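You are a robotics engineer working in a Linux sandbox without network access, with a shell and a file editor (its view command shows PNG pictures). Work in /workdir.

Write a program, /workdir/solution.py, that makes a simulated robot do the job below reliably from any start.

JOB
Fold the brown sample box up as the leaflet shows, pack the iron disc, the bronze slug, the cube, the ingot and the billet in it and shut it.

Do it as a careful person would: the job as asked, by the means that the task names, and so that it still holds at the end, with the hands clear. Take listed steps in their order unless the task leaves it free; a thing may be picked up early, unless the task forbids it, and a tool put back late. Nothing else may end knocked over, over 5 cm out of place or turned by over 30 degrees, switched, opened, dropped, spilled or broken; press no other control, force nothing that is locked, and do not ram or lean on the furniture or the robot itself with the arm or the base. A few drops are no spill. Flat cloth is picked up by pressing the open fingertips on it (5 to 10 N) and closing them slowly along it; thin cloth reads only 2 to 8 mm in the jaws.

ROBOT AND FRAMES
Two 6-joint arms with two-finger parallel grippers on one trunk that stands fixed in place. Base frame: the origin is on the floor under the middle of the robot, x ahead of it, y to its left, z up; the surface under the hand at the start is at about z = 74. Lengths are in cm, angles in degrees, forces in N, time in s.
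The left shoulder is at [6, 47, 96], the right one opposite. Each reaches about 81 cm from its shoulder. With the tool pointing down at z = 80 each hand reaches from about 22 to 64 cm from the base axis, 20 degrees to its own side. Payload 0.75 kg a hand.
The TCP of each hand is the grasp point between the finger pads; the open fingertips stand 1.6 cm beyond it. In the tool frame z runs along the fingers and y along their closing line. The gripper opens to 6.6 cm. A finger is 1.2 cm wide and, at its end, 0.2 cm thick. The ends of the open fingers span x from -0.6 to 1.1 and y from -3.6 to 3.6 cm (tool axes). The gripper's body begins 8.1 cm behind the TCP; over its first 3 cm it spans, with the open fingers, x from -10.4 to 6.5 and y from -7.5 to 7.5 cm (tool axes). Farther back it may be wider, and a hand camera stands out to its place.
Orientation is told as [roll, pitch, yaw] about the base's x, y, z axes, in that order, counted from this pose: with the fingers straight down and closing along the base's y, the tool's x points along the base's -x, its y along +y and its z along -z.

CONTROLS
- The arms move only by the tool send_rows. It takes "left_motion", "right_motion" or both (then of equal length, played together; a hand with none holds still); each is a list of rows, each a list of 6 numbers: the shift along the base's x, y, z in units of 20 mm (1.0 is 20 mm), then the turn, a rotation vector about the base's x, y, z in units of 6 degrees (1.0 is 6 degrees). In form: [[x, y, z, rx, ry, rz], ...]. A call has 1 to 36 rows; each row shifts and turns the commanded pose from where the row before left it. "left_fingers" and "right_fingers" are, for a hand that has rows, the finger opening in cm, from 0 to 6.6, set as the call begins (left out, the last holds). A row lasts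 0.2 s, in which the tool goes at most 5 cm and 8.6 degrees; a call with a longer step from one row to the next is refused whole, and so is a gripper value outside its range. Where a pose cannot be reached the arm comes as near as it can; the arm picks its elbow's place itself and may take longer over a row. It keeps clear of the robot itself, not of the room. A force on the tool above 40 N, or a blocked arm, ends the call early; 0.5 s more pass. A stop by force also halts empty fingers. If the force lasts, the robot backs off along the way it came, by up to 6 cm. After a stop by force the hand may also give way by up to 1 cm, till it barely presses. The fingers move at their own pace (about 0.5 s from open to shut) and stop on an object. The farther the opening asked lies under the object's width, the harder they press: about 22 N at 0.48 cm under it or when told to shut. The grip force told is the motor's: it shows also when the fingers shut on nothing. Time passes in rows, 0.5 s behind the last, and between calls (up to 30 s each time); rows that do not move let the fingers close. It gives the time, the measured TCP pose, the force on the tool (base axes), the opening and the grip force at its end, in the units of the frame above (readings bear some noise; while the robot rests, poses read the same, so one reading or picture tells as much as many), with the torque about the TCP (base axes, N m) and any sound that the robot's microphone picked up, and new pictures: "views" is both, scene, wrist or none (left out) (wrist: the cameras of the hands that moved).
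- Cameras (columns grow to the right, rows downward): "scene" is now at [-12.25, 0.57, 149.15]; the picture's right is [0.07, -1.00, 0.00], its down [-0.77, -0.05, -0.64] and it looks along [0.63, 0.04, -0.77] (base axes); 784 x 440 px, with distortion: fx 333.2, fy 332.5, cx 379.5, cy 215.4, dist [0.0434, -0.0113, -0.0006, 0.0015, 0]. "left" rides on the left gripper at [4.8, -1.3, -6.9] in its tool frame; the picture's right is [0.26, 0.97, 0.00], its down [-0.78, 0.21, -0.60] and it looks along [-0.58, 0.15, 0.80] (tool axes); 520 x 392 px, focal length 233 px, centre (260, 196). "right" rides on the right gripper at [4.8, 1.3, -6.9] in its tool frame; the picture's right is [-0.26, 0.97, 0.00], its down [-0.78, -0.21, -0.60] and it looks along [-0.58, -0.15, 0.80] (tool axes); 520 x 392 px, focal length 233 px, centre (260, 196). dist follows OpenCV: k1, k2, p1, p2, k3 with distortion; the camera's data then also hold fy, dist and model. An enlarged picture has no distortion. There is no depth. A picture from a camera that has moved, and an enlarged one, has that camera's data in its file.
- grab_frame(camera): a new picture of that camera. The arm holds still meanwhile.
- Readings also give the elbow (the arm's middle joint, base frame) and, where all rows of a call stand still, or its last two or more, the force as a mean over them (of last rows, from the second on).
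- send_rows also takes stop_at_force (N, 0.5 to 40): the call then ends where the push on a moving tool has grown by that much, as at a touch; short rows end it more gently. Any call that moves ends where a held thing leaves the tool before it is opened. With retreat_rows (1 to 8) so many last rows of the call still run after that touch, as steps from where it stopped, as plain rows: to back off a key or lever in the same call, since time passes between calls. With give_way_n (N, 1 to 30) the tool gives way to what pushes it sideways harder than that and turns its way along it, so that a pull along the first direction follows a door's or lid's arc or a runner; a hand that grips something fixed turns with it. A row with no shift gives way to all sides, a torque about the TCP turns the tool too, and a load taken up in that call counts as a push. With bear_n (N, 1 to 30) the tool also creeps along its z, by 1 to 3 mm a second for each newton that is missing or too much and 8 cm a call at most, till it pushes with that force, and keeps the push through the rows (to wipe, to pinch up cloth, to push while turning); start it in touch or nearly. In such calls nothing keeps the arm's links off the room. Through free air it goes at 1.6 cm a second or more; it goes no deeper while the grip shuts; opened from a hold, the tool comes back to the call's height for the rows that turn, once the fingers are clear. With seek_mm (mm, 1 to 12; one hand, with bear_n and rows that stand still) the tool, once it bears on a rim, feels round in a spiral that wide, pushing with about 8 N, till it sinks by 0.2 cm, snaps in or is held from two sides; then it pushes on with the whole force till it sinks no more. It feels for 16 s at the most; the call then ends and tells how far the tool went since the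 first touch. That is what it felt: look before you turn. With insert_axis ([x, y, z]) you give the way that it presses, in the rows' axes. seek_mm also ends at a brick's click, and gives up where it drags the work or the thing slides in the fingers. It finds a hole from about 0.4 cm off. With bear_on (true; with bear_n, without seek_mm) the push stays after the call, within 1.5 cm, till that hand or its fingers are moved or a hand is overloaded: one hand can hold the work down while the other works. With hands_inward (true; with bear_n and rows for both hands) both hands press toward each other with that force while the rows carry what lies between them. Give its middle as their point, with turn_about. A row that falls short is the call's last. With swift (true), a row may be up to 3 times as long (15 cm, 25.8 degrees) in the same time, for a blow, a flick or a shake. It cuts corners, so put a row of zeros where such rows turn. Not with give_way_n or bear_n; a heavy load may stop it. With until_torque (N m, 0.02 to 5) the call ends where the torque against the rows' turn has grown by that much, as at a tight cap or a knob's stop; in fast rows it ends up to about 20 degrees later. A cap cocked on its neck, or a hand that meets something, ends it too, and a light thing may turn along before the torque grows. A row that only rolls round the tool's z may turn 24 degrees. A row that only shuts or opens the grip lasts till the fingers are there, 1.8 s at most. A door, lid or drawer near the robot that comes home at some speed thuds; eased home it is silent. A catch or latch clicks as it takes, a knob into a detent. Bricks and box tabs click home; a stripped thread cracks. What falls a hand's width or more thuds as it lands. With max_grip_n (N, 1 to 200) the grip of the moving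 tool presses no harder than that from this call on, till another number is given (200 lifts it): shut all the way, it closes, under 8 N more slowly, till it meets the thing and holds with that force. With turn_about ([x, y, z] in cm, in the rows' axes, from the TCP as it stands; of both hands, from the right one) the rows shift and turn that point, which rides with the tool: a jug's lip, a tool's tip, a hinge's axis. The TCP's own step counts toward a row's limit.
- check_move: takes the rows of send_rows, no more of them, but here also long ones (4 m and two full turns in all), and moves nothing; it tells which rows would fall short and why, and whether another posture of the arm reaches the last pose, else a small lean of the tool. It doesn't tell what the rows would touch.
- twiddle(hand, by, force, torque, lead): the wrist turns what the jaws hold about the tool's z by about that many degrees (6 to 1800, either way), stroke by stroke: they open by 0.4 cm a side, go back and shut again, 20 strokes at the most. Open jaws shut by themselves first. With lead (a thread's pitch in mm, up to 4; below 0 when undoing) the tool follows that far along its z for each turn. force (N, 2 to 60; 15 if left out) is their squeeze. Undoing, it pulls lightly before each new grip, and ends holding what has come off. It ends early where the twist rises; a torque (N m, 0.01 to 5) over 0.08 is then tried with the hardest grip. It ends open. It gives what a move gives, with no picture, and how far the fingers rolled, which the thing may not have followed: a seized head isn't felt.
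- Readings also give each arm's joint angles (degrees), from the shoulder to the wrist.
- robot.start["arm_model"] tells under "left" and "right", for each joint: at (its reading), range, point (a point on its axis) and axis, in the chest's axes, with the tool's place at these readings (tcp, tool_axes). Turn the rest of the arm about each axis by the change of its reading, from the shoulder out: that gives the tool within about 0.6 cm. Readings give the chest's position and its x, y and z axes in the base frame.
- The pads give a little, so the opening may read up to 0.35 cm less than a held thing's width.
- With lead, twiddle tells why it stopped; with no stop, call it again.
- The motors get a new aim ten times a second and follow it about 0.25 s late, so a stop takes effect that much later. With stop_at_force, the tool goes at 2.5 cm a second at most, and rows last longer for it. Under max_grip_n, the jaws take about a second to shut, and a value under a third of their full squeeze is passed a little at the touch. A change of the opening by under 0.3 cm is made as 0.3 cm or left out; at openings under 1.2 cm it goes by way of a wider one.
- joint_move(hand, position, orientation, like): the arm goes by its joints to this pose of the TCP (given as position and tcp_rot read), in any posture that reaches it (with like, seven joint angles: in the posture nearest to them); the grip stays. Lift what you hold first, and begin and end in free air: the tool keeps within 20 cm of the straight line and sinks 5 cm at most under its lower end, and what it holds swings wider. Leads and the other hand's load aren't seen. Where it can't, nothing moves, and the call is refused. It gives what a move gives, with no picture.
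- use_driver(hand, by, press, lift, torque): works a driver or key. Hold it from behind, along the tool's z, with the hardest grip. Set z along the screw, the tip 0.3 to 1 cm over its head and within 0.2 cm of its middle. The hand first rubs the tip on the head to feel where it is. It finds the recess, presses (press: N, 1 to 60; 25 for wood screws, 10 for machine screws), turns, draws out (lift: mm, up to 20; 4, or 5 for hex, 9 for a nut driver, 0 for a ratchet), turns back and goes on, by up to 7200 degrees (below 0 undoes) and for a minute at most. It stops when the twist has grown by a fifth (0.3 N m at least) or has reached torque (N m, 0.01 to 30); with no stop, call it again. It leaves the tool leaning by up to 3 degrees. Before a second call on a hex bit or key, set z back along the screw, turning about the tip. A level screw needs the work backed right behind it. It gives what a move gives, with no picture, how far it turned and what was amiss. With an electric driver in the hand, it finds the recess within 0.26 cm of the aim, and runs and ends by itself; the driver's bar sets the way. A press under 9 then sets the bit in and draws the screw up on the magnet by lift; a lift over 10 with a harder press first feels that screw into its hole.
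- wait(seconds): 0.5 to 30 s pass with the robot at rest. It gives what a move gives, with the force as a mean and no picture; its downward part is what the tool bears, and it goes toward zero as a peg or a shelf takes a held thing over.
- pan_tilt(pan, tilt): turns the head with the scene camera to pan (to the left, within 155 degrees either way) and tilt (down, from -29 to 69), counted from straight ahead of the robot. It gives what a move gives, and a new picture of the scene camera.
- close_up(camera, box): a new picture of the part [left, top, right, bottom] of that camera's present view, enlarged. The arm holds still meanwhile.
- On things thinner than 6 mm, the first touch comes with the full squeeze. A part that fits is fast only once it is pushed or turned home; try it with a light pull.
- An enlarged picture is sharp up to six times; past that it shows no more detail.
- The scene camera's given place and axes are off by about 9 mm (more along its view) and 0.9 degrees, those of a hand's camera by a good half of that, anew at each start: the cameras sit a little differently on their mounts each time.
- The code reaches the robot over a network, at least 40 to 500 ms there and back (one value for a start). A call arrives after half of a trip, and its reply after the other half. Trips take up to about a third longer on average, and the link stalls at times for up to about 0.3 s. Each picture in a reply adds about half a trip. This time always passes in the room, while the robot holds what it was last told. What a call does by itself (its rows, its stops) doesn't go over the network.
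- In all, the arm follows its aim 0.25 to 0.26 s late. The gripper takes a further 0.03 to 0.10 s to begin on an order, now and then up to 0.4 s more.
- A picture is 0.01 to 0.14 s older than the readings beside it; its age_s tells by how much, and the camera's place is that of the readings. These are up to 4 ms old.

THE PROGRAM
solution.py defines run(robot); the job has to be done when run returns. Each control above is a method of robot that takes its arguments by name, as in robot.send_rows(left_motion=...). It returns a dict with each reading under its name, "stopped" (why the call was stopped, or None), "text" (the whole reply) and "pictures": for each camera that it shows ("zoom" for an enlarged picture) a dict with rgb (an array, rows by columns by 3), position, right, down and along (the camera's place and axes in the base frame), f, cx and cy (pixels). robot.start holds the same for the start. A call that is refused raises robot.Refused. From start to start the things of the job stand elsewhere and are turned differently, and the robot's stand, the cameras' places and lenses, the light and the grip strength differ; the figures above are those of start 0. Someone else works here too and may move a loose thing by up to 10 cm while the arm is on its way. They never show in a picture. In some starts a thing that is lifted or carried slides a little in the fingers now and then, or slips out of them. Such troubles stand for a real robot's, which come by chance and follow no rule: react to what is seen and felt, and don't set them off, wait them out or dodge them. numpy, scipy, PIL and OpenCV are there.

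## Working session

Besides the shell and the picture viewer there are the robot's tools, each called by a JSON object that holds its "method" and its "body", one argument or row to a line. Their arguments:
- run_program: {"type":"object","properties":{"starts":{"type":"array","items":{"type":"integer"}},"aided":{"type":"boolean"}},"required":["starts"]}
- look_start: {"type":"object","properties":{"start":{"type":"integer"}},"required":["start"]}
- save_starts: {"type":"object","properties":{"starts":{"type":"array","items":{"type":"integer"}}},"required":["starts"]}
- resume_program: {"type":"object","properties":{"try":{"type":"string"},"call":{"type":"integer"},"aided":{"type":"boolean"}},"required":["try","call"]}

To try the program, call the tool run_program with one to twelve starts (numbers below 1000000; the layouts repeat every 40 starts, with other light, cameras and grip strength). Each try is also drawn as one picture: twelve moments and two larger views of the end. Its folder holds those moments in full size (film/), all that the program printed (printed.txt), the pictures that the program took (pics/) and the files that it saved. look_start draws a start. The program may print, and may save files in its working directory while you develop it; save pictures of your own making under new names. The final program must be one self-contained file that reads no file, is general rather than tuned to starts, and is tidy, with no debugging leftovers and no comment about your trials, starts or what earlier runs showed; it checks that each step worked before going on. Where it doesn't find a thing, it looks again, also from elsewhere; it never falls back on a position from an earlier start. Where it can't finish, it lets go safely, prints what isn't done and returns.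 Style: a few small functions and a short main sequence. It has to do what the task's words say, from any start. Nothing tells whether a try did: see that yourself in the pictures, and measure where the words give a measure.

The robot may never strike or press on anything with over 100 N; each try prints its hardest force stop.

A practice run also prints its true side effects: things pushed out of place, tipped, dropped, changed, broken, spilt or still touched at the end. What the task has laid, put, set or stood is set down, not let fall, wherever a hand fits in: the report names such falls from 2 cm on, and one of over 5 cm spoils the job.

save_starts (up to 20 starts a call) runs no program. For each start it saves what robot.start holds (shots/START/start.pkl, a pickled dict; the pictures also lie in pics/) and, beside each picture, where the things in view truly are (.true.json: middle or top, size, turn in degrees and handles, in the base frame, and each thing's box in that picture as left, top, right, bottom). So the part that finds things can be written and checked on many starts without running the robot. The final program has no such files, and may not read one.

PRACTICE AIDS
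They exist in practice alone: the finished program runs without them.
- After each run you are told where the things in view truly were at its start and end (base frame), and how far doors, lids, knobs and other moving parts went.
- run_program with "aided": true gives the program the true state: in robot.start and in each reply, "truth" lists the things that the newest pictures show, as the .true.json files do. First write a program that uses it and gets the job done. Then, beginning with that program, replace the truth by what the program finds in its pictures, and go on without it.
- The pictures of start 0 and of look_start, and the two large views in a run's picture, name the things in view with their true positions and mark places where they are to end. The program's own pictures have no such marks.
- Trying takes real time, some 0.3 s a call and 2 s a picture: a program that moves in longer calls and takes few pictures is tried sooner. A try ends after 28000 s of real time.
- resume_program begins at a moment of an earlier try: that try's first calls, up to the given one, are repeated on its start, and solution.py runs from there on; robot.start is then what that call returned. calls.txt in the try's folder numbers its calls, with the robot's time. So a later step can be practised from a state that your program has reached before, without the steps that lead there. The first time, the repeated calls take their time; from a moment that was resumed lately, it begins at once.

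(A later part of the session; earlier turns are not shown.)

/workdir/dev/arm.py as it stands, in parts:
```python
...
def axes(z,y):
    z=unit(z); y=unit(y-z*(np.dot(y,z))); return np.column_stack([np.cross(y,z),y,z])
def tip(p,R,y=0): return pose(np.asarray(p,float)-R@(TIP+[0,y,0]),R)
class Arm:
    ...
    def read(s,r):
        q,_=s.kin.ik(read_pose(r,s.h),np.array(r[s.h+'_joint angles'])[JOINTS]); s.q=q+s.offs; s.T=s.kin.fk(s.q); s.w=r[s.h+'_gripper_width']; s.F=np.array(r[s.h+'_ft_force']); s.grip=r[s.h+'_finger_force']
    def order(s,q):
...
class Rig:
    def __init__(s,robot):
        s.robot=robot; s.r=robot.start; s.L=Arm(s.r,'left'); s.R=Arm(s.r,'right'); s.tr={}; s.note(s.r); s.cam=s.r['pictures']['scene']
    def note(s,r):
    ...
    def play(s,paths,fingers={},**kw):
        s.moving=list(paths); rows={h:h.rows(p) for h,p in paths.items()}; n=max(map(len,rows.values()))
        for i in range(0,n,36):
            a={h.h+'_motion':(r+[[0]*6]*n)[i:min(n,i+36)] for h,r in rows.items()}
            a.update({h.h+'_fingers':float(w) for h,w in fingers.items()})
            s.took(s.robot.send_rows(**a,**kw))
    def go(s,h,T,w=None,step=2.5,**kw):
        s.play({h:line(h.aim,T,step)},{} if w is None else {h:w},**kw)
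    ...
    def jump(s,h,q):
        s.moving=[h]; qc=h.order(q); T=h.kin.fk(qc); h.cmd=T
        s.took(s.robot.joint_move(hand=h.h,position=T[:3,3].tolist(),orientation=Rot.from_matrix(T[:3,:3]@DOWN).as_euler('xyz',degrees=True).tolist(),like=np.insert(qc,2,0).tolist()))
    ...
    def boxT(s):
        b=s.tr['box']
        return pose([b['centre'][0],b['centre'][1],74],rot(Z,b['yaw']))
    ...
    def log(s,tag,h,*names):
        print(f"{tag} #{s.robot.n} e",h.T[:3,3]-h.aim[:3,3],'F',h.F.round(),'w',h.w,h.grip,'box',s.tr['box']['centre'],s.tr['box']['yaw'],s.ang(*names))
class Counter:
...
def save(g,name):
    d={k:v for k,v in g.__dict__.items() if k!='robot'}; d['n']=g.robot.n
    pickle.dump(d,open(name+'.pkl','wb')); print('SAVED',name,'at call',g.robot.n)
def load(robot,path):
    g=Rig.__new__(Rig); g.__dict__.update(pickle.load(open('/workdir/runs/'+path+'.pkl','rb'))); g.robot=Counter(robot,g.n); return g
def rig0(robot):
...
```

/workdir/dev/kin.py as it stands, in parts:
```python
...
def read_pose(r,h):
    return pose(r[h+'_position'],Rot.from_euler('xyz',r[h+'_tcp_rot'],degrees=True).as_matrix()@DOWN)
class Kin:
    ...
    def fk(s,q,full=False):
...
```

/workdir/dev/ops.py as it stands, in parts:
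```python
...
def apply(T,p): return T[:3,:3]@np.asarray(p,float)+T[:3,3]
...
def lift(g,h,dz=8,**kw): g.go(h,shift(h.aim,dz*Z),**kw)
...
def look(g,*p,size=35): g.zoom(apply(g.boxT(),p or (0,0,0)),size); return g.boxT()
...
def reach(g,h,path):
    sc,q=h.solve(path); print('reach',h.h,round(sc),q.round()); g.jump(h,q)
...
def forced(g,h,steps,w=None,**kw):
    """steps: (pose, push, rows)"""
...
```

{"method": "resume_program", "body": {
  "try": "030_start0",
  "call": 34,
  "aided": true
}}

```text
start 0: the program ran to its end; ended at 91 s after 45 calls; force stops 3, the hardest at 50 N; side effects: samples tray was pushed out of place; sample box is still touched; picture: runs/033_start0/film.png
truly, at the start (base frame, cm): brown sample box middle [40.3, -19.9, 74.1], turned -179.0 degrees; iron disc middle [47.8, 10.4, 75.9], turned -101.0 degrees; brown sample box inside top [40.3, -20.1, 74.3], turned -179.0 degrees; bronze slug middle [43.4, 18.3, 75.9], turned -94.0 degrees; cube middle [39.4, 10.2, 76.0], turned -87.0 degrees; ingot middle [35.0, 18.1, 75.9], turned -80.0 degrees; billet middle [31.0, 10.0, 75.9], turned -73.0 degrees; round robin board middle [39.2, 14.2, 74.5], turned -89.0 degrees; brown sample box inner wall middle [40.1, -4.4, 74.1], turned to 0.0 degrees (shut 90.0, open 0.0); brown sample box right side middle [28.9, -20.1, 74.1], turned to 0.0 degrees (shut 90.0, open 0.0); brown sample box right front ear middle [28.7, -9.4, 74.1], turned to -0.0 degrees (shut 90.0, open 0.0); brown sample box wall top middle [40.1, -6.9, 74.1], turned to -0.0 degrees (shut 90.0, open 0.0); brown sample box front wall middle [40.1, -9.5, 74.1], turned to -0.0 degrees (shut 90.0, open 0.0); brown sample box right back ear middle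 [29.0, -30.5, 74.1], turned to 0.0 degrees (shut 90.0, open 0.0); brown sample box back wall middle [40.4, -30.4, 74.1], turned to -0.0 degrees (shut 90.0, open 0.0); brown sample box left side middle [51.7, -19.8, 74.1], turned to 0.0 degrees (shut 90.0, open 0.0)
truly, at the end (base frame, cm): brown sample box middle [37.0, -13.3, 74.1], turned 178.0 degrees; iron disc middle [53.1, 23.4, 75.9], turned -97.0 degrees; brown sample box inside top [37.0, -13.5, 74.3], turned 178.0 degrees; bronze slug middle [48.2, 31.0, 75.9], turned -90.0 degrees; cube middle [44.8, 22.7, 76.0], turned -83.0 degrees; ingot middle [39.8, 30.6, 75.9], turned -76.0 degrees; billet middle [36.4, 21.9, 75.9], turned -69.0 degrees; brown sample box front wall middle [37.3, -2.9, 74.2], turned to 0.1 degrees (shut 90.0, open 0.0); brown sample box wall top middle [37.4, -0.3, 74.2], turned to 0.0 degrees (shut 90.0, open 0.0); brown sample box right side middle [25.6, -13.0, 74.2], turned to 0.1 degrees (shut 90.0, open 0.0); brown sample box inner wall middle [37.5, 2.2, 74.2], turned to -0.0 degrees (shut 90.0, open 0.0); brown sample box left side middle [48.4, -13.7, 74.2], turned to 0.1 degrees (shut 90.0, open 0.0); brown sample box right front ear middle [25.9, -2.3, 74.2], turned to 0.2 degrees (shut 90.0, open 0.0); brown sample box back wall middle [36.7, -23.8, 74.1], turned to -0.0 degrees (shut 90.0, open 0.0); brown sample box left front ear middle [48.7, -3.0, 74.2], turned to 0.0 degrees (shut 90.0, open 0.0); brown sample box right back ear middle [25.3, -23.4, 74.2], turned to 0.1 degrees (shut 90.0, open 0.0)
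truly, parts that move: brown sample box inner wall turns from 90 (shut) to 0 (open) degrees: 0 at the start, 0 to 0 on the way, -0 at the end; brown sample box right side turns from 90 (shut) to 0 (open) degrees: 0 at the start, 0 to 0.1 on the way, 0.1 at the end; brown sample box right front ear turns from 90 (shut) to 0 (open) degrees: -0 at the start, -0 to 0.2 on the way, 0.2 at the end; brown sample box wall top turns from 90 (shut) to 0 (open) degrees: -0 at the start, -0 to -0 on the way, 0 at the end; brown sample box front wall turns from 90 (shut) to 0 (open) degrees: -0 at the start, -0 to 0.1 on the way, 0.1 at the end; brown sample box right back ear turns from 90 (shut) to 0 (open) degrees: 0 at the start, 0 to 0.1 on the way, 0.1 at the end; brown sample box back wall turns from 90 (shut) to 0 (open) degrees: -0 at the start, -0 to 0.1 on the way, -0 at the end; brown sample box left side turns from 90 (shut) to 0 (open) degrees: 0 at the start, 0 to 0.1 on the way, 0.1 at the end
reach left 8 [ 56.  53.  53.  12.  42. -21.]
hold #40 e [-0.15 -0.15  0.14] F [ 4. -6. 18.] w 4.98 0.0 box [41.7, -14.2, 74.1] 179.0 
hold #43 e [-0.61 -0.37  0.12] F [ 1. -7. 23.] w 4.98 0.0 box [42.5, -10.6, 74.1] 179.0 
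SAVED h at call 43
pick 1 11 [ 30.  51.  52.  18.  71. 115.]
5.3 0.1 0 tip [5.1  0.17] [-6. -4.  6.] [42.5, -10.6] 179.0 left side=0.1
5.3 0.1 0 tip [5.21 0.14] [ 2. -0. 15.] [42.5, -10.6] 179.0 left side=0.1
4.48 0.1 1 tip [4.92 0.19] [14.  6.  9.] [42.5, -10.6] 179.0 left side=0.1
4.48 0.1 8 tip [4.68 0.16] [15.  3. 10.] [42.5, -10.6] 179.0 left side=0.1
4.35 1.0 8 tip [3.3  0.46] [8. 3. 0.] [42.5, -10.6] 178.0 left side=-0.0
3.9 2 4.0 tip [2.84 1.75] [ 8.  5. -2.] [42.5, -10.6] 178.0 left side=-0.0
free #61 e [ 0.03  0.03 -0.24] F [-0. -1. -3.] w 6.61 0.1 box [42.5, -10.6, 74.1] 178.0 left side=-0.0
pick 1 11 [ 51.  18. 111.  15.  36. -48.]
STOP stopped (left hand): the arm was blocked (hand on the other arm); the commanded pose is no
STOP stopped in row 6 (right hand): the force on the tool passed its limit at 48 N (the reading
STOP stopped in row 5 (right hand): the force on the tool passed its limit at 50 N (the reading
5.3 0.1 0 tip [-10.26  15.09] [-2. -2. -1.] [37.2, -13.3] 178.0 right side=0.1
STOP stopped in row 4 (right hand): the force on the tool passed its limit at 50 N (the reading
5.3 0.1 0 tip [-9.67 15.18] [-3. -2. -1.] [37.0, -13.3] 178.0 right side=0.1
4.48 0.1 1 tip [-9.64 15.21] [-0.  0.  2.] [37.0, -13.3] 178.0 right side=0.1
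4.48 0.1 8 tip [-10.56  15.62] [-3. -3.  1.] [37.0, -13.3] 178.0 right side=0.1
4.35 1.0 8 tip [-11.48  17.1 ] [-2. -1. -2.] [37.0, -13.3] 178.0 right side=0.1
3.9 2 4.0 tip [-11.34  17.5 ] [-1. -0. -3.] [37.0, -13.3] 178.0 right side=0.1
free #79 e [ 8.38  3.19 14.62] F [-1. -0. -3.] w 6.61 0.0 box [37.0, -13.3, 74.1] 178.0 right side=0.1
```

```bash
cd /workdir
cat > solution.py <<'E'
import sys; sys.path.insert(0,'/workdir/dev')
from ops import *
def side(g,s,tilt,lx,F,n,first):
    h=g.R; B=look(g); name='right side' if s>0 else 'left side'; out=s*B[:3,0]; k=1
    def P(u,z,t=tilt): return tip(apply(B,(s*(9.15+u),1,z)),rot(X,lx)@rot(np.cross(Z,out),t)@axes(-Z,k*out),k*2)
    if first: reach(g,h,[P(5.3,9),P(5,0)]) if 0 else g.jump(h,h.kin.ik(P(5.3,9),np.array([30,51,52,18,71,115.]))[0])
    g.go(h,P(5.3,1.5),w=4); print('--',tilt,lx,F,n)
    def step(u,z,f,d,n,pr=True):
        forced(g,h,[(P(u,z),-f*out-d*Z,n)])
        if pr: look(g); p=apply(np.linalg.inv(g.boxT())@h.T,TIP+[0,k*2,0]); print(u,z,f,'tip',np.array([s*p[0]-9.15,p[2]]),h.F.round(),g.tr['box']['yaw'],g.tr[name]['now'])
    step(5.3,.1,0,0,4,0);step(4.2,.1,3,0,6);step(4.2,.1,F,0,3);step(4.2,.3,F,-2,2);step(4.2,1.0,F,-2,n)
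    forced(g,h,[(P(5.5,1),0*Z,4)]);lift(g,h,2)
def run(robot):
    g=load(robot,'033_start0/h'); R=g.R; L=g.L
    side(g,-1,0,10,10,2,1)
    side(g,-1,-8,10,10,2,0)
    side(g,-1,10,10,10,2,0)
    side(g,-1,0,10,3,1,0)
E
```

```text
(no output)
```

{"method": "resume_program", "body": {
  "try": "033_start0",
  "call": 43,
  "aided": true
}}

```text
start 0: the program ran to its end; ended at 109 s after 53 calls; force stops 0; side effects: samples tray was pushed out of place; sample box is still touched; picture: runs/034_start0/film.png
truly, at the start (base frame, cm): brown sample box middle [40.3, -19.9, 74.1], turned -179.0 degrees; iron disc middle [47.8, 10.4, 75.9], turned -101.0 degrees; brown sample box inside top [40.3, -20.1, 74.3], turned -179.0 degrees; bronze slug middle [43.4, 18.3, 75.9], turned -94.0 degrees; cube middle [39.4, 10.2, 76.0], turned -87.0 degrees; ingot middle [35.0, 18.1, 75.9], turned -80.0 degrees; billet middle [31.0, 10.0, 75.9], turned -73.0 degrees; round robin board middle [39.2, 14.2, 74.5], turned -89.0 degrees; brown sample box inner wall middle [40.1, -4.4, 74.1], turned to 0.0 degrees (shut 90.0, open 0.0); brown sample box right side middle [28.9, -20.1, 74.1], turned to 0.0 degrees (shut 90.0, open 0.0); brown sample box right front ear middle [28.7, -9.4, 74.1], turned to -0.0 degrees (shut 90.0, open 0.0); brown sample box wall top middle [40.1, -6.9, 74.1], turned to -0.0 degrees (shut 90.0, open 0.0); brown sample box front wall middle [40.1, -9.5, 74.1], turned to -0.0 degrees (shut 90.0, open 0.0); brown sample box right back ear middle [29.0, -30.5, 74.1], turned to 0.0 degrees (shut 90.0, open 0.0); brown sample box back wall middle [40.4, -30.4, 74.1], turned to -0.0 degrees (shut 90.0, open 0.0); brown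 sample box left side middle [51.7, -19.8, 74.1], turned to 0.0 degrees (shut 90.0, open 0.0)
truly, at the end (base frame, cm): brown sample box middle [42.5, -10.5, 74.1], turned 179.0 degrees; brown sample box inside top [42.5, -10.7, 74.3], turned 179.0 degrees; bronze slug middle [48.2, 31.0, 75.9], turned -90.0 degrees; cube middle [44.8, 22.7, 76.0], turned -83.0 degrees; ingot middle [39.8, 30.6, 75.9], turned -76.0 degrees; billet middle [36.4, 21.9, 75.9], turned -69.0 degrees; brown sample box front wall middle [42.8, -0.1, 74.2], turned to 0.0 degrees (shut 90.0, open 0.0); brown sample box wall top middle [42.9, 2.5, 74.2], turned to -0.0 degrees (shut 90.0, open 0.0); brown sample box inner wall middle [42.9, 5.1, 74.2], turned to -0.0 degrees (shut 90.0, open 0.0); brown sample box right side middle [31.1, -10.2, 74.2], turned to 0.1 degrees (shut 90.0, open 0.0); brown sample box left side middle [53.9, -10.8, 74.1], turned to 0.0 degrees (shut 90.0, open 0.0); brown sample box right front ear middle [31.4, 0.5, 74.2], turned to 0.1 degrees (shut 90.0, open 0.0); brown sample box back wall middle [42.3, -20.9, 74.1], turned to 0.0 degrees (shut 90.0, open 0.0); brown sample box right back ear middle [30.9, -20.6, 74.2], turned to 0.1 degrees (shut 90.0, open 0.0); brown sample box left back ear middle [53.7, -21.1, 74.2], turned to 0.1 degrees (shut 90.0, open 0.0); brown sample box lid middle [42.0, -30.8, 74.1], turned to -0.0 degrees (shut 90.0, open 0.0)
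truly, parts that move: brown sample box inner wall turns from 90 (shut) to 0 (open) degrees: 0 at the start, 0 to 0 on the way, -0 at the end; brown sample box right side turns from 90 (shut) to 0 (open) degrees: 0 at the start, 0 to 0.1 on the way, 0.1 at the end; brown sample box right front ear turns from 90 (shut) to 0 (open) degrees: -0 at the start, -0 to 0.1 on the way, 0.1 at the end; brown sample box wall top turns from 90 (shut) to 0 (open) degrees: -0 at the start, -0 to -0 on the way, -0 at the end; brown sample box front wall turns from 90 (shut) to 0 (open) degrees: -0 at the start, -0 to 0.1 on the way, 0 at the end; brown sample box right back ear turns from 90 (shut) to 0 (open) degrees: 0 at the start, 0 to 0.1 on the way, 0.1 at the end; brown sample box back wall turns from 90 (shut) to 0 (open) degrees: -0 at the start, -0 to -0 on the way, 0 at the end; brown sample box left side turns from 90 (shut) to 0 (open) degrees: 0 at the start, 0 to 0.1 on the way, 0 at the end
] 7.1 [ 31.32  70.     2.    12.67 114.72 127.05]
unreachable right [ 54.98 -12.5   83.72] 9.8 [ 31.61  70.     2.    12.13 117.66 127.91]
unreachable right [ 54.96 -12.45  81.52] 12.4 [ 31.91  70.     2.    11.57 120.38 128.65]
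unreachable right [ 54.94 -12.4   79.32] 15.1 [ 32.21  70.     2.    10.98 122.88 129.27]
unreachable right [ 54.92 -12.36  77.12] 17.7 [ 32.51  70.     2.    10.34 125.21 129.8 ]
-- 0 10 3 1
unreachable right [ 50.42 -15.22  87.28] 4.9 [ 32.51  70.     2.    10.4  125.67 129.9 ]
unreachable right [ 51.92 -14.27  83.42] 9.7 [ 32.51  70.     2.    10.44 126.   129.97]
unreachable right [ 53.42 -13.31  79.57] 14.4 [ 32.51  70.     2.    10.48 126.   130.06]
unreachable right [ 54.92 -12.36  75.72] 19.1 [ 32.52  70.     2.    10.51 126.   130.15]
unreachable right [ 49.54 -15.64  88.63] 3.2 [ 32.62  70.     2.    10.75 126.   130.63]
unreachable right [ 50.4  -14.98  86.05] 6.3 [ 32.73  70.     2.    10.95 126.   131.12]
unreachable right [ 51.26 -14.32  83.47] 9.5 [ 32.85  70.     2.    11.12 126.   131.61]
unreachable right [ 52.11 -13.66  80.89] 12.6 [ 32.97  70.     2.    11.24 126.   132.09]
unreachable right [ 52.97 -13.    78.3 ] 15.7 [ 33.1   70.     2.    11.31 126.   132.56]
unreachable right [ 53.82 -12.34  75.72] 18.9 [ 33.25  70.     2.    11.34 126.   133.  ]
4.2 0.1 3 tip [-2.72 14.54] [3. 1. 2.] 179.0 0.0
unreachable right [ 50.05 -14.5   86.08] 6.3 [ 33.25  70.     2.    11.34 126.   133.  ]
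unreachable right [ 51.94 -13.42  80.9 ] 12.6 [ 33.25  70.     2.    11.34 126.   133.  ]
unreachable right [ 53.82 -12.34  75.72] 18.9 [ 33.25  70.     2.    11.34 126.   133.  ]
4.2 0.1 3 tip [-2.79 14.3 ] [4. 3. 1.] 179.0 0.0
unreachable right [ 50.99 -13.96  83.59] 9.4 [ 33.24  70.     2.    11.32 126.   132.96]
unreachable right [ 53.82 -12.34  75.92] 18.7 [ 33.24  70.     2.    11.31 126.   132.92]
4.2 0.3 3 tip [-2.69 15.28] [-2. -2. -2.] 179.0 0.0
unreachable right [ 53.82 -12.34  76.62] 18.1 [ 33.23  70.     2.    11.2  126.   132.65]
4.2 1.0 3 tip [-2.68 15.33] [8. 5. 0.] 179.0 0.0
unreachable right [ 49.92 -14.8   87.59] 4.4 [ 33.04  70.     2.    10.8  125.49 131.8 ]
unreachable right [ 51.66 -13.99  83.94] 8.9 [ 32.84  70.     2.    10.51 125.12 131.  ]
unreachable right [ 53.39 -13.18  80.28] 13.4 [ 32.63  70.     2.    10.34 124.84 130.26]
unreachable right [ 55.12 -12.36  76.62] 17.9 [ 32.4   70.     2.    10.28 124.61 129.56]
unreachable right [ 49.15 -16.15  93.06] 0.4 [ 32.4   65.07   8.22  10.05 123.23 129.22]
```

```bash
cd /workdir && python3 -c "
import pickle,numpy as np
np.set_printoptions(precision=3,suppress=True,linewidth=150)
import sys; sys.path.insert(0,'dev')
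from kin import *
for st in (0,5):
  r=pickle.load(open(f'shots/{st}/start.pkl','rb'))
  print(r['chest position'],r['chest axes'])
  for h in ('left','right')[:2-st//5]:
    k=Kin(r,h); T,J,P=k.fk(np.zeros(6),True); print(h); print(np.c_[P,J[3:].T,k.lim]); print(T[:3])
"; grep -h "joint_move" runs/033_start0/calls.txt | head -3
```

```text
[0.0, 0.0, 96.01] [[1.0, -0.0002, 0.0], [0.0002, 1.0, 0.0], [0.0, 0.0, 1.0]]
left
[[   6.      47.      91.21     0.       0.      -1.    -175.     175.   ]
 [   6.      47.      96.01    -0.       1.       0.    -104.      70.   ]
 [  11.956   47.003  126.013   -0.       1.       0.       2.     178.   ]
 [  11.958   47.001  146.014   -0.      -0.      -1.    -175.     175.   ]
 [  11.959   47.     156.015   -0.       1.       0.    -105.     126.   ]
 [  11.961   47.003  166.485   -0.       0.      -1.    -175.     175.   ]]
[[  1.      0.001  -0.001  11.957]
 [ -0.001   1.      0.     47.004]
 [  0.001  -0.      1.    175.986]]
right
[[   6.     -47.      91.2      0.       0.       1.    -175.     175.   ]
 [   6.     -47.      96.01     0.       1.       0.    -104.      70.   ]
 [  11.956  -47.     126.006    0.       1.      -0.       2.     178.   ]
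 [  11.952  -47.002  146.003   -0.       0.       1.    -175.     175.   ]
 [  11.946  -47.     156.005    0.       1.      -0.    -105.     126.   ]
 [  11.939  -46.999  166.486   -0.       0.       1.    -175.     175.   ]]
[[  1.     -0.001  -0.001  11.931]
 [  0.001   1.      0.    -47.001]
 [  0.001  -0.      1.    175.976]]
[0.0, 0.01, 96.0] [[1.0, -0.0002, 0.0], [0.0002, 1.0, 0.0], [0.0, 0.0, 1.0]]
left
[[   6.      47.01    91.19     0.       0.      -1.    -175.     175.   ]
 [   6.      47.01    96.       0.       1.       0.    -104.      70.   ]
 [  11.953   47.008  126.004    0.       1.       0.       2.     178.   ]
 [  11.955   47.01   146.001    0.      -0.      -1.    -175.     175.   ]
 [  11.946   47.004  156.002    0.       1.       0.    -105.     126.   ]
 [  11.94    47.009  166.483    0.       0.      -1.    -175.     175.   ]]
[[  1.      0.001  -0.001  11.938]
 [ -0.001   1.     -0.     47.011]
 [  0.001   0.      1.    175.985]]
1 1.6 s joint_move
2 3.8 s joint_move
12 19.0 s joint_move
```

```bash
cd /workdir && python3 -c "
from PIL import Image
a=Image.open('runs/032_start0/film.png'); print(a.size); a.crop((0,600,1280,1000)).save('pics/a.png')"; ls runs/032_start0/film
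```

```text
(1280, 1000)
00_93s.png
01_99s.png
02_99s.png
03_105s.png
04_112s.png
05_119s.png
06_119s.png
07_126s.png
08_134s.png
09_141s.png
10_141s.png
11_147s.png
```

```bash
cd /workdir && cat > dev/lib.py <<'E'
import pickle
import numpy as np
from scipy.spatial.transform import Rotation as Rot
np.set_printoptions(precision=2,suppress=True,linewidth=170)
X, Y, Z = np.eye(3)
DOWN = np.diag([-1.0, 1.0, -1.0])
TABLE = 74.0
TIP = np.array([0.35, 0, 1.7])
AXES = (Z, Y, Y, Z, Y, Z)
LINKS = np.array([[0, 0, 0], [5.95, 0, 30], [0, 0, 30], [0, 0, 0], [0, 0, 0], [0, 0, 19.97]])
LIMITS = np.array([[-175, -104, 2, -175, -105, -175], [175, 70, 178, 175, 126, 175]])
STIFF = np.array([2.5, 6, 6, 1.2, 2.5, 0.3])
HULL = np.array([[-.5, -5, -8, 3.5], [-.5, 0, -8, 3.5], [-.5, 5, -8, 3.5], [4.3, 0, -8, 2.5], [-8, 0, -11, 3.5], [0, 0, -13, 4], [0, 0, -19, 4]])

def unit(v): return np.asarray(v, float) / np.linalg.norm(v)
def rot(axis, deg):
    x, y, z = unit(axis); K = np.array([[0, -z, y], [z, 0, -x], [-y, x, 0]]); t = np.radians(deg)
    return np.eye(3) + np.sin(t) * K + (1 - np.cos(t)) * K @ K
def rotvec(R): return Rot.from_matrix(R).as_rotvec(degrees=True)
def pose(p, R=np.eye(3)):
    T = np.eye(4); T[:3, :3] = R; T[:3, 3] = p
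    return T
def apply(T, p): return np.asarray(p, float) @ T[:3, :3].T + T[:3, 3]
def shift(T, d): return pose(T[:3, 3] + d, T[:3, :3])
def turn(point, axis, deg):
    R = rot(axis, deg)
    return pose(point - R @ point, R)
def between(A, B): return np.r_[B[:3, 3] - A[:3, 3], rotvec(B[:3, :3] @ A[:3, :3].T)]
def interp(A, B, t):
    d = between(A, B) * t
    return pose(A[:3, 3] + d[:3], Rot.from_rotvec(d[3:], degrees=True).as_matrix() @ A[:3, :3])
def count(A, B, step, deg):
    d = between(A, B)
    return int(max(np.linalg.norm(d[:3]) / step, np.linalg.norm(d[3:]) / deg)) + 1
def flat(x, y, yaw, z=TABLE): return pose([x, y, z], rot(Z, yaw))
def axes(z, y):
    z = unit(z); y = unit(y - z * np.dot(y, z))
    return np.column_stack([np.cross(y, z), y, z])
def lean(az, tilt, close): return rot(rot(Z, az) @ Y, tilt) @ axes(-Z, rot(Z, close) @ X)
def tip(p, R, y=0): return pose(np.asarray(p, float) - R @ (TIP + [0, y, 0]), R)
def wrap(a): return (a + 180) % 360 - 180
inv = np.linalg.inv

class Arm:
    def __init__(s, name, r):
        s.h = name; s.side = 1 if name == 'left' else -1
        s.sign = np.array([-s.side, 1, 1, -s.side, 1, -s.side]); s.shoulder = np.array([6, 47 * s.side, 96.0])
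        s.offs = np.zeros(6); s.slack = np.zeros(6); s.push = np.zeros(3)
        s.read(r); s.settle()
    def chain(s, q):
        R = np.eye(3); P = [s.shoulder]; A = []
        for a, d, l in zip(AXES, q, LINKS):
            A.append(R @ a); R = R @ rot(a, d); P.append(P[-1] + R @ l)
        return pose(P[-1], R), np.array(P[:-1]), np.array(A)
    def fk(s, q): return s.chain(q)[0]
    def ik(s, T, near):
        w = T[:3, 3] - LINKS[5, 2] * T[:3, 2] - s.shoulder; a = np.linalg.norm(LINKS[1]); b = LINKS[2, 2]
        d = min(np.linalg.norm(w), a + b - 1e-3); slope = np.arctan2(np.hypot(*w[:2]), w[2])
        up = slope - np.arccos((a * a + d * d - b * b) / (2 * a * d)); fore = slope + np.arccos((b * b + d * d - a * a) / (2 * b * d))
        up -= np.arctan2(LINKS[1, 0], LINKS[1, 2]); q = np.degrees([np.arctan2(w[1], w[0]), up, fore - up])
        M = (rot(Z, q[0]) @ rot(Y, q[1] + q[2])).T @ T[:3, :3]
        e = np.degrees([np.arctan2(M[1, 2], M[0, 2]), np.arccos(np.clip(M[2, 2], -1, 1)), np.arctan2(M[2, 1], -M[2, 0])])
        Q = [np.r_[q, near[3:] + wrap(e - near[3:])] for e in (e, e * [1, -1, 1] + [180, 0, 180])]
        return min(Q, key=lambda q: np.abs(q - near).sum())
    def read(s, r):
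        s.told = pose(r[s.h + '_position'], Rot.from_euler('xyz', r[s.h + '_tcp_rot'], degrees=True).as_matrix() @ DOWN)
        s.q = s.ik(s.told, np.delete(r[s.h + '_joint angles'], 2) * s.sign) + s.offs; s.T = s.fk(s.q)
        s.w = r[s.h + '_gripper_width']; s.F = np.array(r[s.h + '_ft_force']); s.grip = r[s.h + '_finger_force']
    def settle(s): s.cmd = s.told; s.qa = s.q; s.aim = s.T
    def order(s, q):
        T, P, A = s.chain(q); d = np.linalg.norm((P[4] - P[0])[:2]); J = np.cross(A, T[:3, 3] - P)
        give = J @ s.push / 100 / STIFF; load = np.clip(give / .15, -1, 1)
        s.slack = np.clip(np.clip(s.slack + (q - s.qa) / .15, -1, 1) * (1 - abs(load)) + load, -1, 1); s.qa = q; s.aim = T
        sag = np.array([0, .2 + .0235 * d, .37, -.02 * J[3, 2], -.1, 0]); band = np.array([.18, .55 + .0135 * d, .5, .22, .33, .2])
        return q - s.offs - sag + band * s.slack + give
    def rows(s, T):
        C = s.fk(s.order(s.ik(T, s.qa))); n = count(s.cmd, C, 4.8, 8.4)
        row = between(s.cmd, C) / [2, 2, 2, 6, 6, 6] / n; s.cmd = C
        return [row.tolist()] * n
    def hull(s, q, w=5):
        T, P, _ = s.chain(q)
        H = np.vstack([HULL] + [[[0, k * (w / 2 + 1.2), -3.5, 2.2], [.3, k * (w / 2 + .4), 0, 1]] for k in (1, -1)])
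        return np.vstack([np.c_[apply(T, H[:, :3]), H[:, 3]]] + [np.r_[P[4] + (P[2] - P[4]) * t, 4] for t in (.2, .4, .6)])
    def room(s, q, w=5):
        H = s.hull(q, w); O = s.other.hull(s.other.q, s.other.w)
        arm = (np.linalg.norm(H[:, None, :3] - O[:, :3], axis=2) - H[:, None, 3] - O[:, 3]).min()
        deck = (np.hypot(np.maximum(H[:, 0] - 19.5, 0), np.maximum(H[:, 2] - 83.3, 0)) - H[:, 3]).min() - 2
        return min(arm, deck, (H[:7, 2] - H[:7, 3]).min() - TABLE)
    def solve(s, path, w=5):
        best = (-1e9, None)
        for near in ([0, 0, 0, 0, 60, 0], [0, 0, 0, 0, -60, 0]):
            q = np.array(near, float); Q = []
            for T in path: q = s.ik(T, q); Q.append(q)
            Q = np.array(Q)
            m = min(20, (Q - LIMITS[0]).min(), (LIMITS[1] - Q).min(), np.abs(Q[:, 4]).min() - 10, Q[:, 2].min() - 30, 6 * min(s.room(q, w) for q in Q))
            if m > best[0]: best = (m, Q[0])
        return best

class Rig:
    def __init__(s, robot):
        s.robot = robot; s.r = robot.start; s.L = Arm('left', s.r); s.R = Arm('right', s.r); s.L.other = s.R; s.R.other = s.L
        s.tr = {}; s.note(s.r); s.cam = {k: v for k, v in s.r['pictures']['scene'].items() if k != 'rgb'}
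    def note(s, r):
        for t in r.get('truth', []): s.tr[t['name'].replace('brown sample box', '').strip() or 'box'] = t
    def took(s, r, *moved):
        s.r = r; s.note(r); s.L.read(r); s.R.read(r)
        for l in r['text'].split('\n'):
            if 'sound' in l or 'click' in l or 'heard' in l or 'short' in l: print(l[:200])
        if r['stopped']:
            for h in moved: h.settle()
            raise RuntimeError('STOP ' + r['stopped'][:200])
    def move(s, h, *steps, w=None, step=2.5, **kw):
        """steps: pose or (pose, push)"""
        rows = []
        for st in steps:
            T, F = st if isinstance(st, tuple) else (st, h.push)
            A, F0 = h.aim, h.push; n = max(count(A, T, step, min(6, 6 * step)), int(np.linalg.norm(F - F0) / 6) + 1)
            for t in np.arange(1, n + 1) / n: h.push = F0 + (F - F0) * t; rows += h.rows(interp(A, T, t))
        if w is not None: kw[h.h + '_fingers'] = float(w)
        for i in range(0, len(rows), 36): s.took(s.robot.send_rows(**{h.h + '_motion': rows[i:i + 36]}, **kw), h)
    def press(s, h, F, **kw): s.move(h, (h.aim, F), **kw)
    def jump(s, h, q):
        h.push = 0 * Z; c = h.order(q); h.cmd = h.fk(c)
        s.took(s.robot.joint_move(hand=h.h, position=h.cmd[:3, 3].tolist(), like=np.insert(c * h.sign, 2, 0).tolist(),
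               orientation=Rot.from_matrix(h.cmd[:3, :3] @ DOWN).as_euler('xyz', degrees=True).tolist()), h)
    def travel(s, h, q):
        aside = lambda q, d: h.ik(shift(h.fk(q), [0, d * h.side, d / 3]), q)
        for d in (0, 8, 16, 24):
            way = [aside(h.qa, d), aside(q, d), q] if d else [q]
            room = min(h.room(a + (b - a) * t, h.w) for a, b in zip([h.qa] + way, way) for t in np.linspace(.1, 1, 10))
            if room > min(2, h.room(q, h.w) - .3, h.room(h.qa, h.w) - .3): break
        else: raise RuntimeError('no way')
        for q in way: s.jump(h, q)
    def pick(s, h, make, options, w=5):
        found = [h.solve(make(o), w) for o in options]; i = int(np.argmax([f[0] - .3 * i for i, f in enumerate(found)]))
        print('pick', h.h, options[i] if np.size(options[i])<4 else i, round(found[i][0]), found[i][1].round())
        if found[i][0] < 0: raise RuntimeError('out of reach')
        s.travel(h, found[i][1])
        return options[i]
    # ---- dev only
    def boxT(s):
        b = s.tr['box']; return flat(*b['centre'][:2], b['yaw'])
    def zoom(s, p, size=30):
        c = s.cam; d = np.array(p) - c['position']; z = d @ c['along']; u = c['cx'] + c['f'] * (d @ c['right']) / z; v = c['cy'] + c['f'] * (d @ c['down']) / z; k = c['f'] * size / z / 2
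        r = s.robot.close_up(camera='scene', box=[int(u - k), int(v - k * .56), int(u + k), int(v + k * .56)]); s.note(r); return r
    def look(s, *p, size=40): s.zoom(apply(s.boxT(), p or (0, 0, 0)), size); return s.boxT()
    def ang(s, *names): return ' '.join(f"{''.join(w[0] for w in n.split())}={s.tr[n]['now']}" for n in names if n in s.tr)
    def log(s, tag, h, *names, at=(0,0,0)):
        s.look(*at); b=s.tr['box']
        print(f"{tag} #{s.robot.n} e", (h.T[:3, 3] - h.aim[:3, 3]).round(1), 'F', h.F.round(), 'w', h.w, 'box', b['centre'], b['yaw'], s.ang(*names))
class Counter:
    def __init__(s, robot, n=0): s.__dict__.update(robot=robot, n=n, start=robot.start, Refused=robot.Refused)
    def __getattr__(s, k):
        f = getattr(s.robot, k)
        def call(**a):
            r = f(**a); s.n += 1; return r
        return call
def save(g, name):
    d = {k: v for k, v in g.__dict__.items() if k != 'robot'}; d['n'] = g.robot.n
    pickle.dump(d, open(name + '.pkl', 'wb')); print('SAVED', name, 'at call', g.robot.n)
def load(robot, path):
    g = Rig.__new__(Rig); g.__dict__.update(pickle.load(open('/workdir/runs/' + path + '.pkl', 'rb'))); g.robot = Counter(robot, g.n); return g
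def rig0(robot):
    g = Rig(Counter(robot)); g.R.offs = np.array([-1.57, -0.21, 0.09, 3.92, 0.42, -1.82]); g.L.offs = np.array([0.3, 0.44, -0.54, -1.2, 0.57, 1.51]) * g.L.sign
    for h in (g.L, g.R): h.read(g.r); h.settle()
    return g
E
python3 -c "
import sys,pickle; sys.path.insert(0,'dev')
from lib import *
import arm
r=pickle.load(open('shots/0/start.pkl','rb'))
for h in ('left','right'):
    a=Arm(h,r); b=arm.Arm(r,h); print(a.q*a.sign,b.q,between(a.T,b.T))
    q=np.array([20,30,80,40,50,30.]); print(a.order(q*a.sign)*a.sign-q,b.order(q)-q, a.ik(a.fk(q),q*0+[0,0,0,0,60,0]))
import json,glob
for i in range(20):
    f=glob.glob(f'shots/{i}/**/*scene*.true.json',recursive=True)[0]; d=json.load(open(f)); d=d if isinstance(d,list) else d['things']
    print(i,[(t['name'][:9],t['centre'],t['yaw'],t.get('size')) for t in d if 'leaflet' in t['name']])
" | head -30
```

```text
[51.27 13.48 83.35 -0.08 83.75 51.17] [51.26 13.48 83.36 -0.04 83.75 51.11] [-0.  0.  0. -0.  0. -0.]
[-0.18 -0.13 -0.87  0.4  -0.23 -0.2 ] [-0.18 -0.13 -0.87  0.4  -0.23 -0.2 ] [20. 30. 80. 40. 50. 30.]
[50.42  8.61 77.52 -0.01 94.51 50.32] [50.42  8.6  77.55  0.02 94.52 50.27] [ 0. -0.  0. -0. -0. -0.]
[-0.18 -0.13  0.13  0.4  -0.23 -0.2 ] [-0.18 -0.13  0.13  0.4  -0.23 -0.2 ] [20. 30. 80. 40. 50. 30.]
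0 []
1 []
2 []
3 []
4 []
5 []
6 []
7 []
8 []
9 []
10 []
11 []
12 []
13 []
14 []
15 []
16 []
17 []
18 []
19 []
```

```bash
cd /workdir
cat > dev/ops2.py <<'E'
from lib import *
CARD=.29
def lift(g,h,dz=9):
    g.move(h,(h.aim,0*Z),shift(h.aim,Z),step=.5); g.move(h,shift(h.aim,(dz-1)*Z))
def park(g,h): g.travel(h,h.solve([pose([26,h.side*42,104],axes(-Z,Y))])[1])
def land(g,h,T,w,P):
    g.move(h,shift(T,Z),w=w); g.move(h,T,(T,-P*Z),step=.4)
def drag(g,h,A,B,P,mu=.32):
    S=inv(A)@h.aim; d=(B@S-A@S)[:3,3]; F=-P*Z+mu*(P+5)*unit(d); n=count(A@S,B@S,1,4)
    g.move(h,(h.aim,F),*[interp(A,B,(i+1)/n)@S for i in range(n)])
    g.move(h,(pose(np.r_[h.T[:2,3],h.aim[2,3]],h.T[:3,:3]),-P*Z))
def slide(g,h,A,B,spots,P,mu,w):
    S=spots[g.pick(h,lambda i:[shift(A@spots[i],8*Z)]+[interp(A,B,t)@spots[i] for t in np.linspace(0,1,8)],range(len(spots)))]
    land(g,h,A@S,w,P); drag(g,h,A,B,P,mu); lift(g,h)
def hold(g,h,p,w=5,P=20,to=None):
    B=g.look(*p); p=apply(B,p); az=np.degrees(np.arctan2(*(h.shoulder-p)[1::-1]))
    make=lambda o:tip(p,lean(az,o[0],az+o[1]))
    T=make(g.pick(h,lambda o:[shift(make(o),9*Z),make(o)]+([] if to is None else [to@inv(B)@make(o)]),[(t,c) for t in (30,36,42) for c in (-90,90)]))
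    land(g,h,T,w,P)
    if to is not None: drag(g,h,B,to,P)
E
cat > solution.py <<'E'
import sys; sys.path.insert(0,'/workdir/dev')
from ops2 import *
def side(g,s,tilt,lx,F,n,first):
    h=g.R; B=g.look(); name='right side' if s>0 else 'left side'; out=s*B[:3,0]; k=1
    def P(u,z,t=tilt): return tip(apply(B,(s*(9.15+u),1,z)),rot(X,lx)@rot(np.cross(Z,out),t)@axes(-Z,k*out),k*2)
    if first: g.pick(h,lambda o:[P(5.3,9),P(5,0)],[0])
    g.move(h,P(5.3,1.5),w=4); print('--',tilt,lx,F,n)
    def step(u,z,f,d,n,pr=True):
        g.move(h,(P(u,z),-f*out-d*Z),step=n)
        if pr: g.look(); p=apply(inv(g.boxT())@h.T,TIP+[0,k*2,0]); print(u,z,f,'tip',np.array([s*p[0]-9.15,p[2]]),h.F.round(),g.tr['box']['yaw'],g.tr[name]['now'])
    step(5.3,.05,0,0,.4,0);step(4.2,.05,3,0,.2);step(4.2,.05,F,0,1);step(4.2,.3,F,-2,.15);step(4.2,1.0,F,-2,n)
    g.move(h,(P(5.5,1),0*Z),P(5.5,2),step=.5)
def run(robot):
    g=rig0(robot); R=g.R; L=g.L
    park(g,R)
    b=g.tr['round robin board'];A=flat(*b['centre'][:2],b['yaw'],75)
    slide(g,L,A,shift(A,[2,13,0]),[tip([0,0,0],axes(-Z,k*Y)) for k in (1,-1)],22,.5,6.6)
    park(g,L)
    for i in range(2): slide(g,R,g.look(),flat(40,-11,180),[tip([x,10.4,.29],axes(-Z,k*Y)) for k in (1,-1) for x in (8,-8)],12,.32,6.2)
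    g.log('b',R);park(g,R);save(g,'placed')
    hold(g,L,(3,-3,CARD),to=flat(37,-12,180));g.log('hold',L);save(g,'h')
    side(g,-1,0,0,10,.4,1)
    side(g,-1,-8,0,10,.4,0)
    side(g,-1,8,0,10,.4,0)
    side(g,-1,0,0,3,1,0)
E
```

```text
(no output)
```

{"method": "run_program", "body": {
  "starts": [0],
  "aided": true
}}

```text
start 0: the program ran to its end; ended at 100 s after 83 calls; force stops 0; side effects: samples tray was pushed out of place; sample box is still touched; picture: runs/035_start0/film.png
truly, at the start (base frame, cm): brown sample box middle [40.3, -19.9, 74.1], turned -179.0 degrees; iron disc middle [47.8, 10.4, 75.9], turned -101.0 degrees; brown sample box inside top [40.3, -20.1, 74.3], turned -179.0 degrees; bronze slug middle [43.4, 18.3, 75.9], turned -94.0 degrees; cube middle [39.4, 10.2, 76.0], turned -87.0 degrees; ingot middle [35.0, 18.1, 75.9], turned -80.0 degrees; billet middle [31.0, 10.0, 75.9], turned -73.0 degrees; round robin board middle [39.2, 14.2, 74.5], turned -89.0 degrees; brown sample box inner wall middle [40.1, -4.4, 74.1], turned to 0.0 degrees (shut 90.0, open 0.0); brown sample box right side middle [28.9, -20.1, 74.1], turned to 0.0 degrees (shut 90.0, open 0.0); brown sample box right front ear middle [28.7, -9.4, 74.1], turned to -0.0 degrees (shut 90.0, open 0.0); brown sample box wall top middle [40.1, -6.9, 74.1], turned to -0.0 degrees (shut 90.0, open 0.0); brown sample box front wall middle [40.1, -9.5, 74.1], turned to -0.0 degrees (shut 90.0, open 0.0); brown sample box right back ear middle [29.0, -30.5, 74.1], turned to 0.0 degrees (shut 90.0, open 0.0); brown sample box back wall middle [40.4, -30.4, 74.1], turned to -0.0 degrees (shut 90.0, open 0.0); brown sample box left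 side middle [51.7, -19.8, 74.1], turned to 0.0 degrees (shut 90.0, open 0.0)
truly, at the end (base frame, cm): brown sample box middle [37.3, -11.8, 74.1], turned 180.0 degrees; iron disc middle [49.9, 23.7, 75.9], turned -97.0 degrees; brown sample box inside top [37.3, -12.0, 74.3], turned 180.0 degrees; bronze slug middle [45.0, 31.3, 75.9], turned -90.0 degrees; cube middle [41.6, 22.9, 76.0], turned -82.0 degrees; ingot middle [36.5, 31.4, 75.9], turned -76.0 degrees; billet middle [33.2, 22.1, 75.9], turned -68.0 degrees; brown sample box left side middle [48.8, -11.9, 74.1], turned to -0.0 degrees (shut 90.0, open 0.0); brown sample box front wall middle [37.3, -1.4, 74.2], turned to 0.1 degrees (shut 90.0, open 0.0); brown sample box right side middle [25.9, -11.8, 74.2], turned to 0.1 degrees (shut 90.0, open 0.0); brown sample box left back ear middle [48.7, -22.2, 74.2], turned to 0.1 degrees (shut 90.0, open 0.0); brown sample box wall top middle [37.4, 1.2, 74.2], turned to -0.0 degrees (shut 90.0, open 0.0); brown sample box right front ear middle [25.9, -1.2, 74.2], turned to 0.0 degrees (shut 90.0, open 0.0); brown sample box inner wall middle [37.4, 3.7, 74.2], turned to -0.0 degrees (shut 90.0, open 0.0); brown sample box left front ear middle [48.8, -1.2, 74.2], turned to 0.0 degrees (shut 90.0, open 0.0); brown sample box back wall middle [37.3, -22.3, 74.1], turned to 0.0 degrees (shut 90.0, open 0.0)
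truly, parts that move: brown sample box inner wall turns from 90 (shut) to 0 (open) degrees: 0 at the start, 0 to 0 on the way, -0 at the end; brown sample box right side turns from 90 (shut) to 0 (open) degrees: 0 at the start, 0 to 0.1 on the way, 0.1 at the end; brown sample box right front ear turns from 90 (shut) to 0 (open) degrees: -0 at the start, -0 to -0 on the way, 0 at the end; brown sample box wall top turns from 90 (shut) to 0 (open) degrees: -0 at the start, -0 to -0 on the way, -0 at the end; brown sample box front wall turns from 90 (shut) to 0 (open) degrees: -0 at the start, -0 to 0.1 on the way, 0.1 at the end; brown sample box right back ear turns from 90 (shut) to 0 (open) degrees: 0 at the start, 0 to 0.1 on the way, 0.1 at the end; brown sample box back wall turns from 90 (shut) to 0 (open) degrees: -0 at the start, -0 to -0 on the way, 0 at the end; brown sample box left side turns from 90 (shut) to 0 (open) degrees: 0 at the start, 0 to 1.1 on the way, -0 at the end
pick left 0 20 [-45.  31.  87.   0.  62.  44.]
pick right 2 20 [ 32.   8. 126.   0.  46.  31.]
pick right 1 20 [  30.   33.   84.    0.   63. -149.]
b #26 e [-0.1  0.1 -0. ] F [-1.  0. -3.] w 6.19 box [39.9, -11.2, 74.2] 179.0 
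SAVED placed at call 27
pick left (30, -90) 16 [-61.  44.  69.   0.  38.  -0.]
hold #34 e [-0.1 -0.   0.1] F [ 1. -3. 21.] w 5.02 box [37.8, -11.8, 74.1] -179.0 
SAVED h at call 34
pick right 0 14 [ 38.  49.  53.   0.  78. 127.]
-- 0 0 10 0.4
4.2 0.05 3 tip [4.24 0.29] [10.  4.  4.] -179.0 0.0
4.2 0.05 10 tip [4.02 0.28] [ 8. -4. 11.] -179.0 -0.0
4.2 0.3 10 tip [3.74 0.29] [ 7. -0.  6.] -179.0 -0.0
4.2 1.0 10 tip [3.04 0.3 ] [5. 2. 1.] -179.0 -0.0
-- -8 0 10 0.4
4.2 0.05 3 tip [4.77 0.9 ] [12.  4.  7.] -179.0 -0.0
4.2 0.05 10 tip [4.68 0.91] [13.  1. 14.] -179.0 -0.0
4.2 0.3 10 tip [4.1  0.88] [12.  4.  9.] -179.0 0.0
4.2 1.0 10 tip [3.47 0.79] [9. 3. 3.] -179.0 0.0
-- 8 0 10 0.4
4.2 0.05 3 tip [4.36 0.05] [14.  6.  3.] -179.0 -0.0
4.2 0.05 10 tip [4.41 0.06] [12.  0.  7.] -179.0 -0.0
4.2 0.3 10 tip [4.37 0.06] [18.  5.  4.] -180.0 -0.0
4.2 1.0 10 tip [4.27 0.09] [18.  5. -3.] 180.0 0.8
-- 0 0 3 1
4.2 0.05 3 tip [4.51 0.3 ] [12.  5.  6.] 180.0 0.0
4.2 0.05 3 tip [4.49 0.31] [13.  4.  8.] 180.0 0.0
4.2 0.3 3 tip [3.86 0.28] [ 8.  6. -2.] 180.0 -0.0
4.2 1.0 3 tip [3.62 0.72] [ 5.  4. -3.] 180.0 -0.0
```

```bash
cd /workdir && cat > solution.py <<'E'
import sys; sys.path.insert(0,'/workdir/dev')
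from ops2 import *
def side(g,s,tilt,lx,F,n,first):
    h=g.R; B=g.look(); name='right side' if s>0 else 'left side'; out=s*B[:3,0]; k=1
    def P(u,z,t=tilt): return tip(apply(B,(s*(9.15+u),1,z)),rot(X,lx)@rot(np.cross(Z,out),t)@axes(-Z,k*out),k*3.3)
    if first: g.pick(h,lambda o:[P(5.3,9),P(5,0)],[0])
    g.move(h,P(5.3,1.5),w=6.6); print('--',tilt,lx,F,n)
    def step(u,z,f,d,n,pr=True):
        g.move(h,(P(u,z),-f*out-d*Z),step=n)
        if pr: g.look(); p=apply(inv(g.boxT())@h.T,TIP+[0,k*3.3,0]); print(u,z,f,'tip',np.array([s*p[0]-9.15,p[2]]),h.F.round(),g.tr['box']['yaw'],g.tr[name]['now'],h.q-h.qa)
    step(5.3,.05,0,0,.4,0);step(4.2,.05,3,0,.2);step(4.2,.05,F,0,1);step(4.2,1.0,F,-2,n);step(4.2,1.5,F,-2,n);step(4.0,2,F,-2,n);step(3.6,2.7,F,-2,n)
    g.move(h,(P(5.5,1),0*Z),P(5.5,2),step=.5)
def run(robot):
    g=load(robot,'035_start0/h'); R=g.R; L=g.L
    side(g,-1,5,0,8,.4,1)
E
```

```text
(no output)
```

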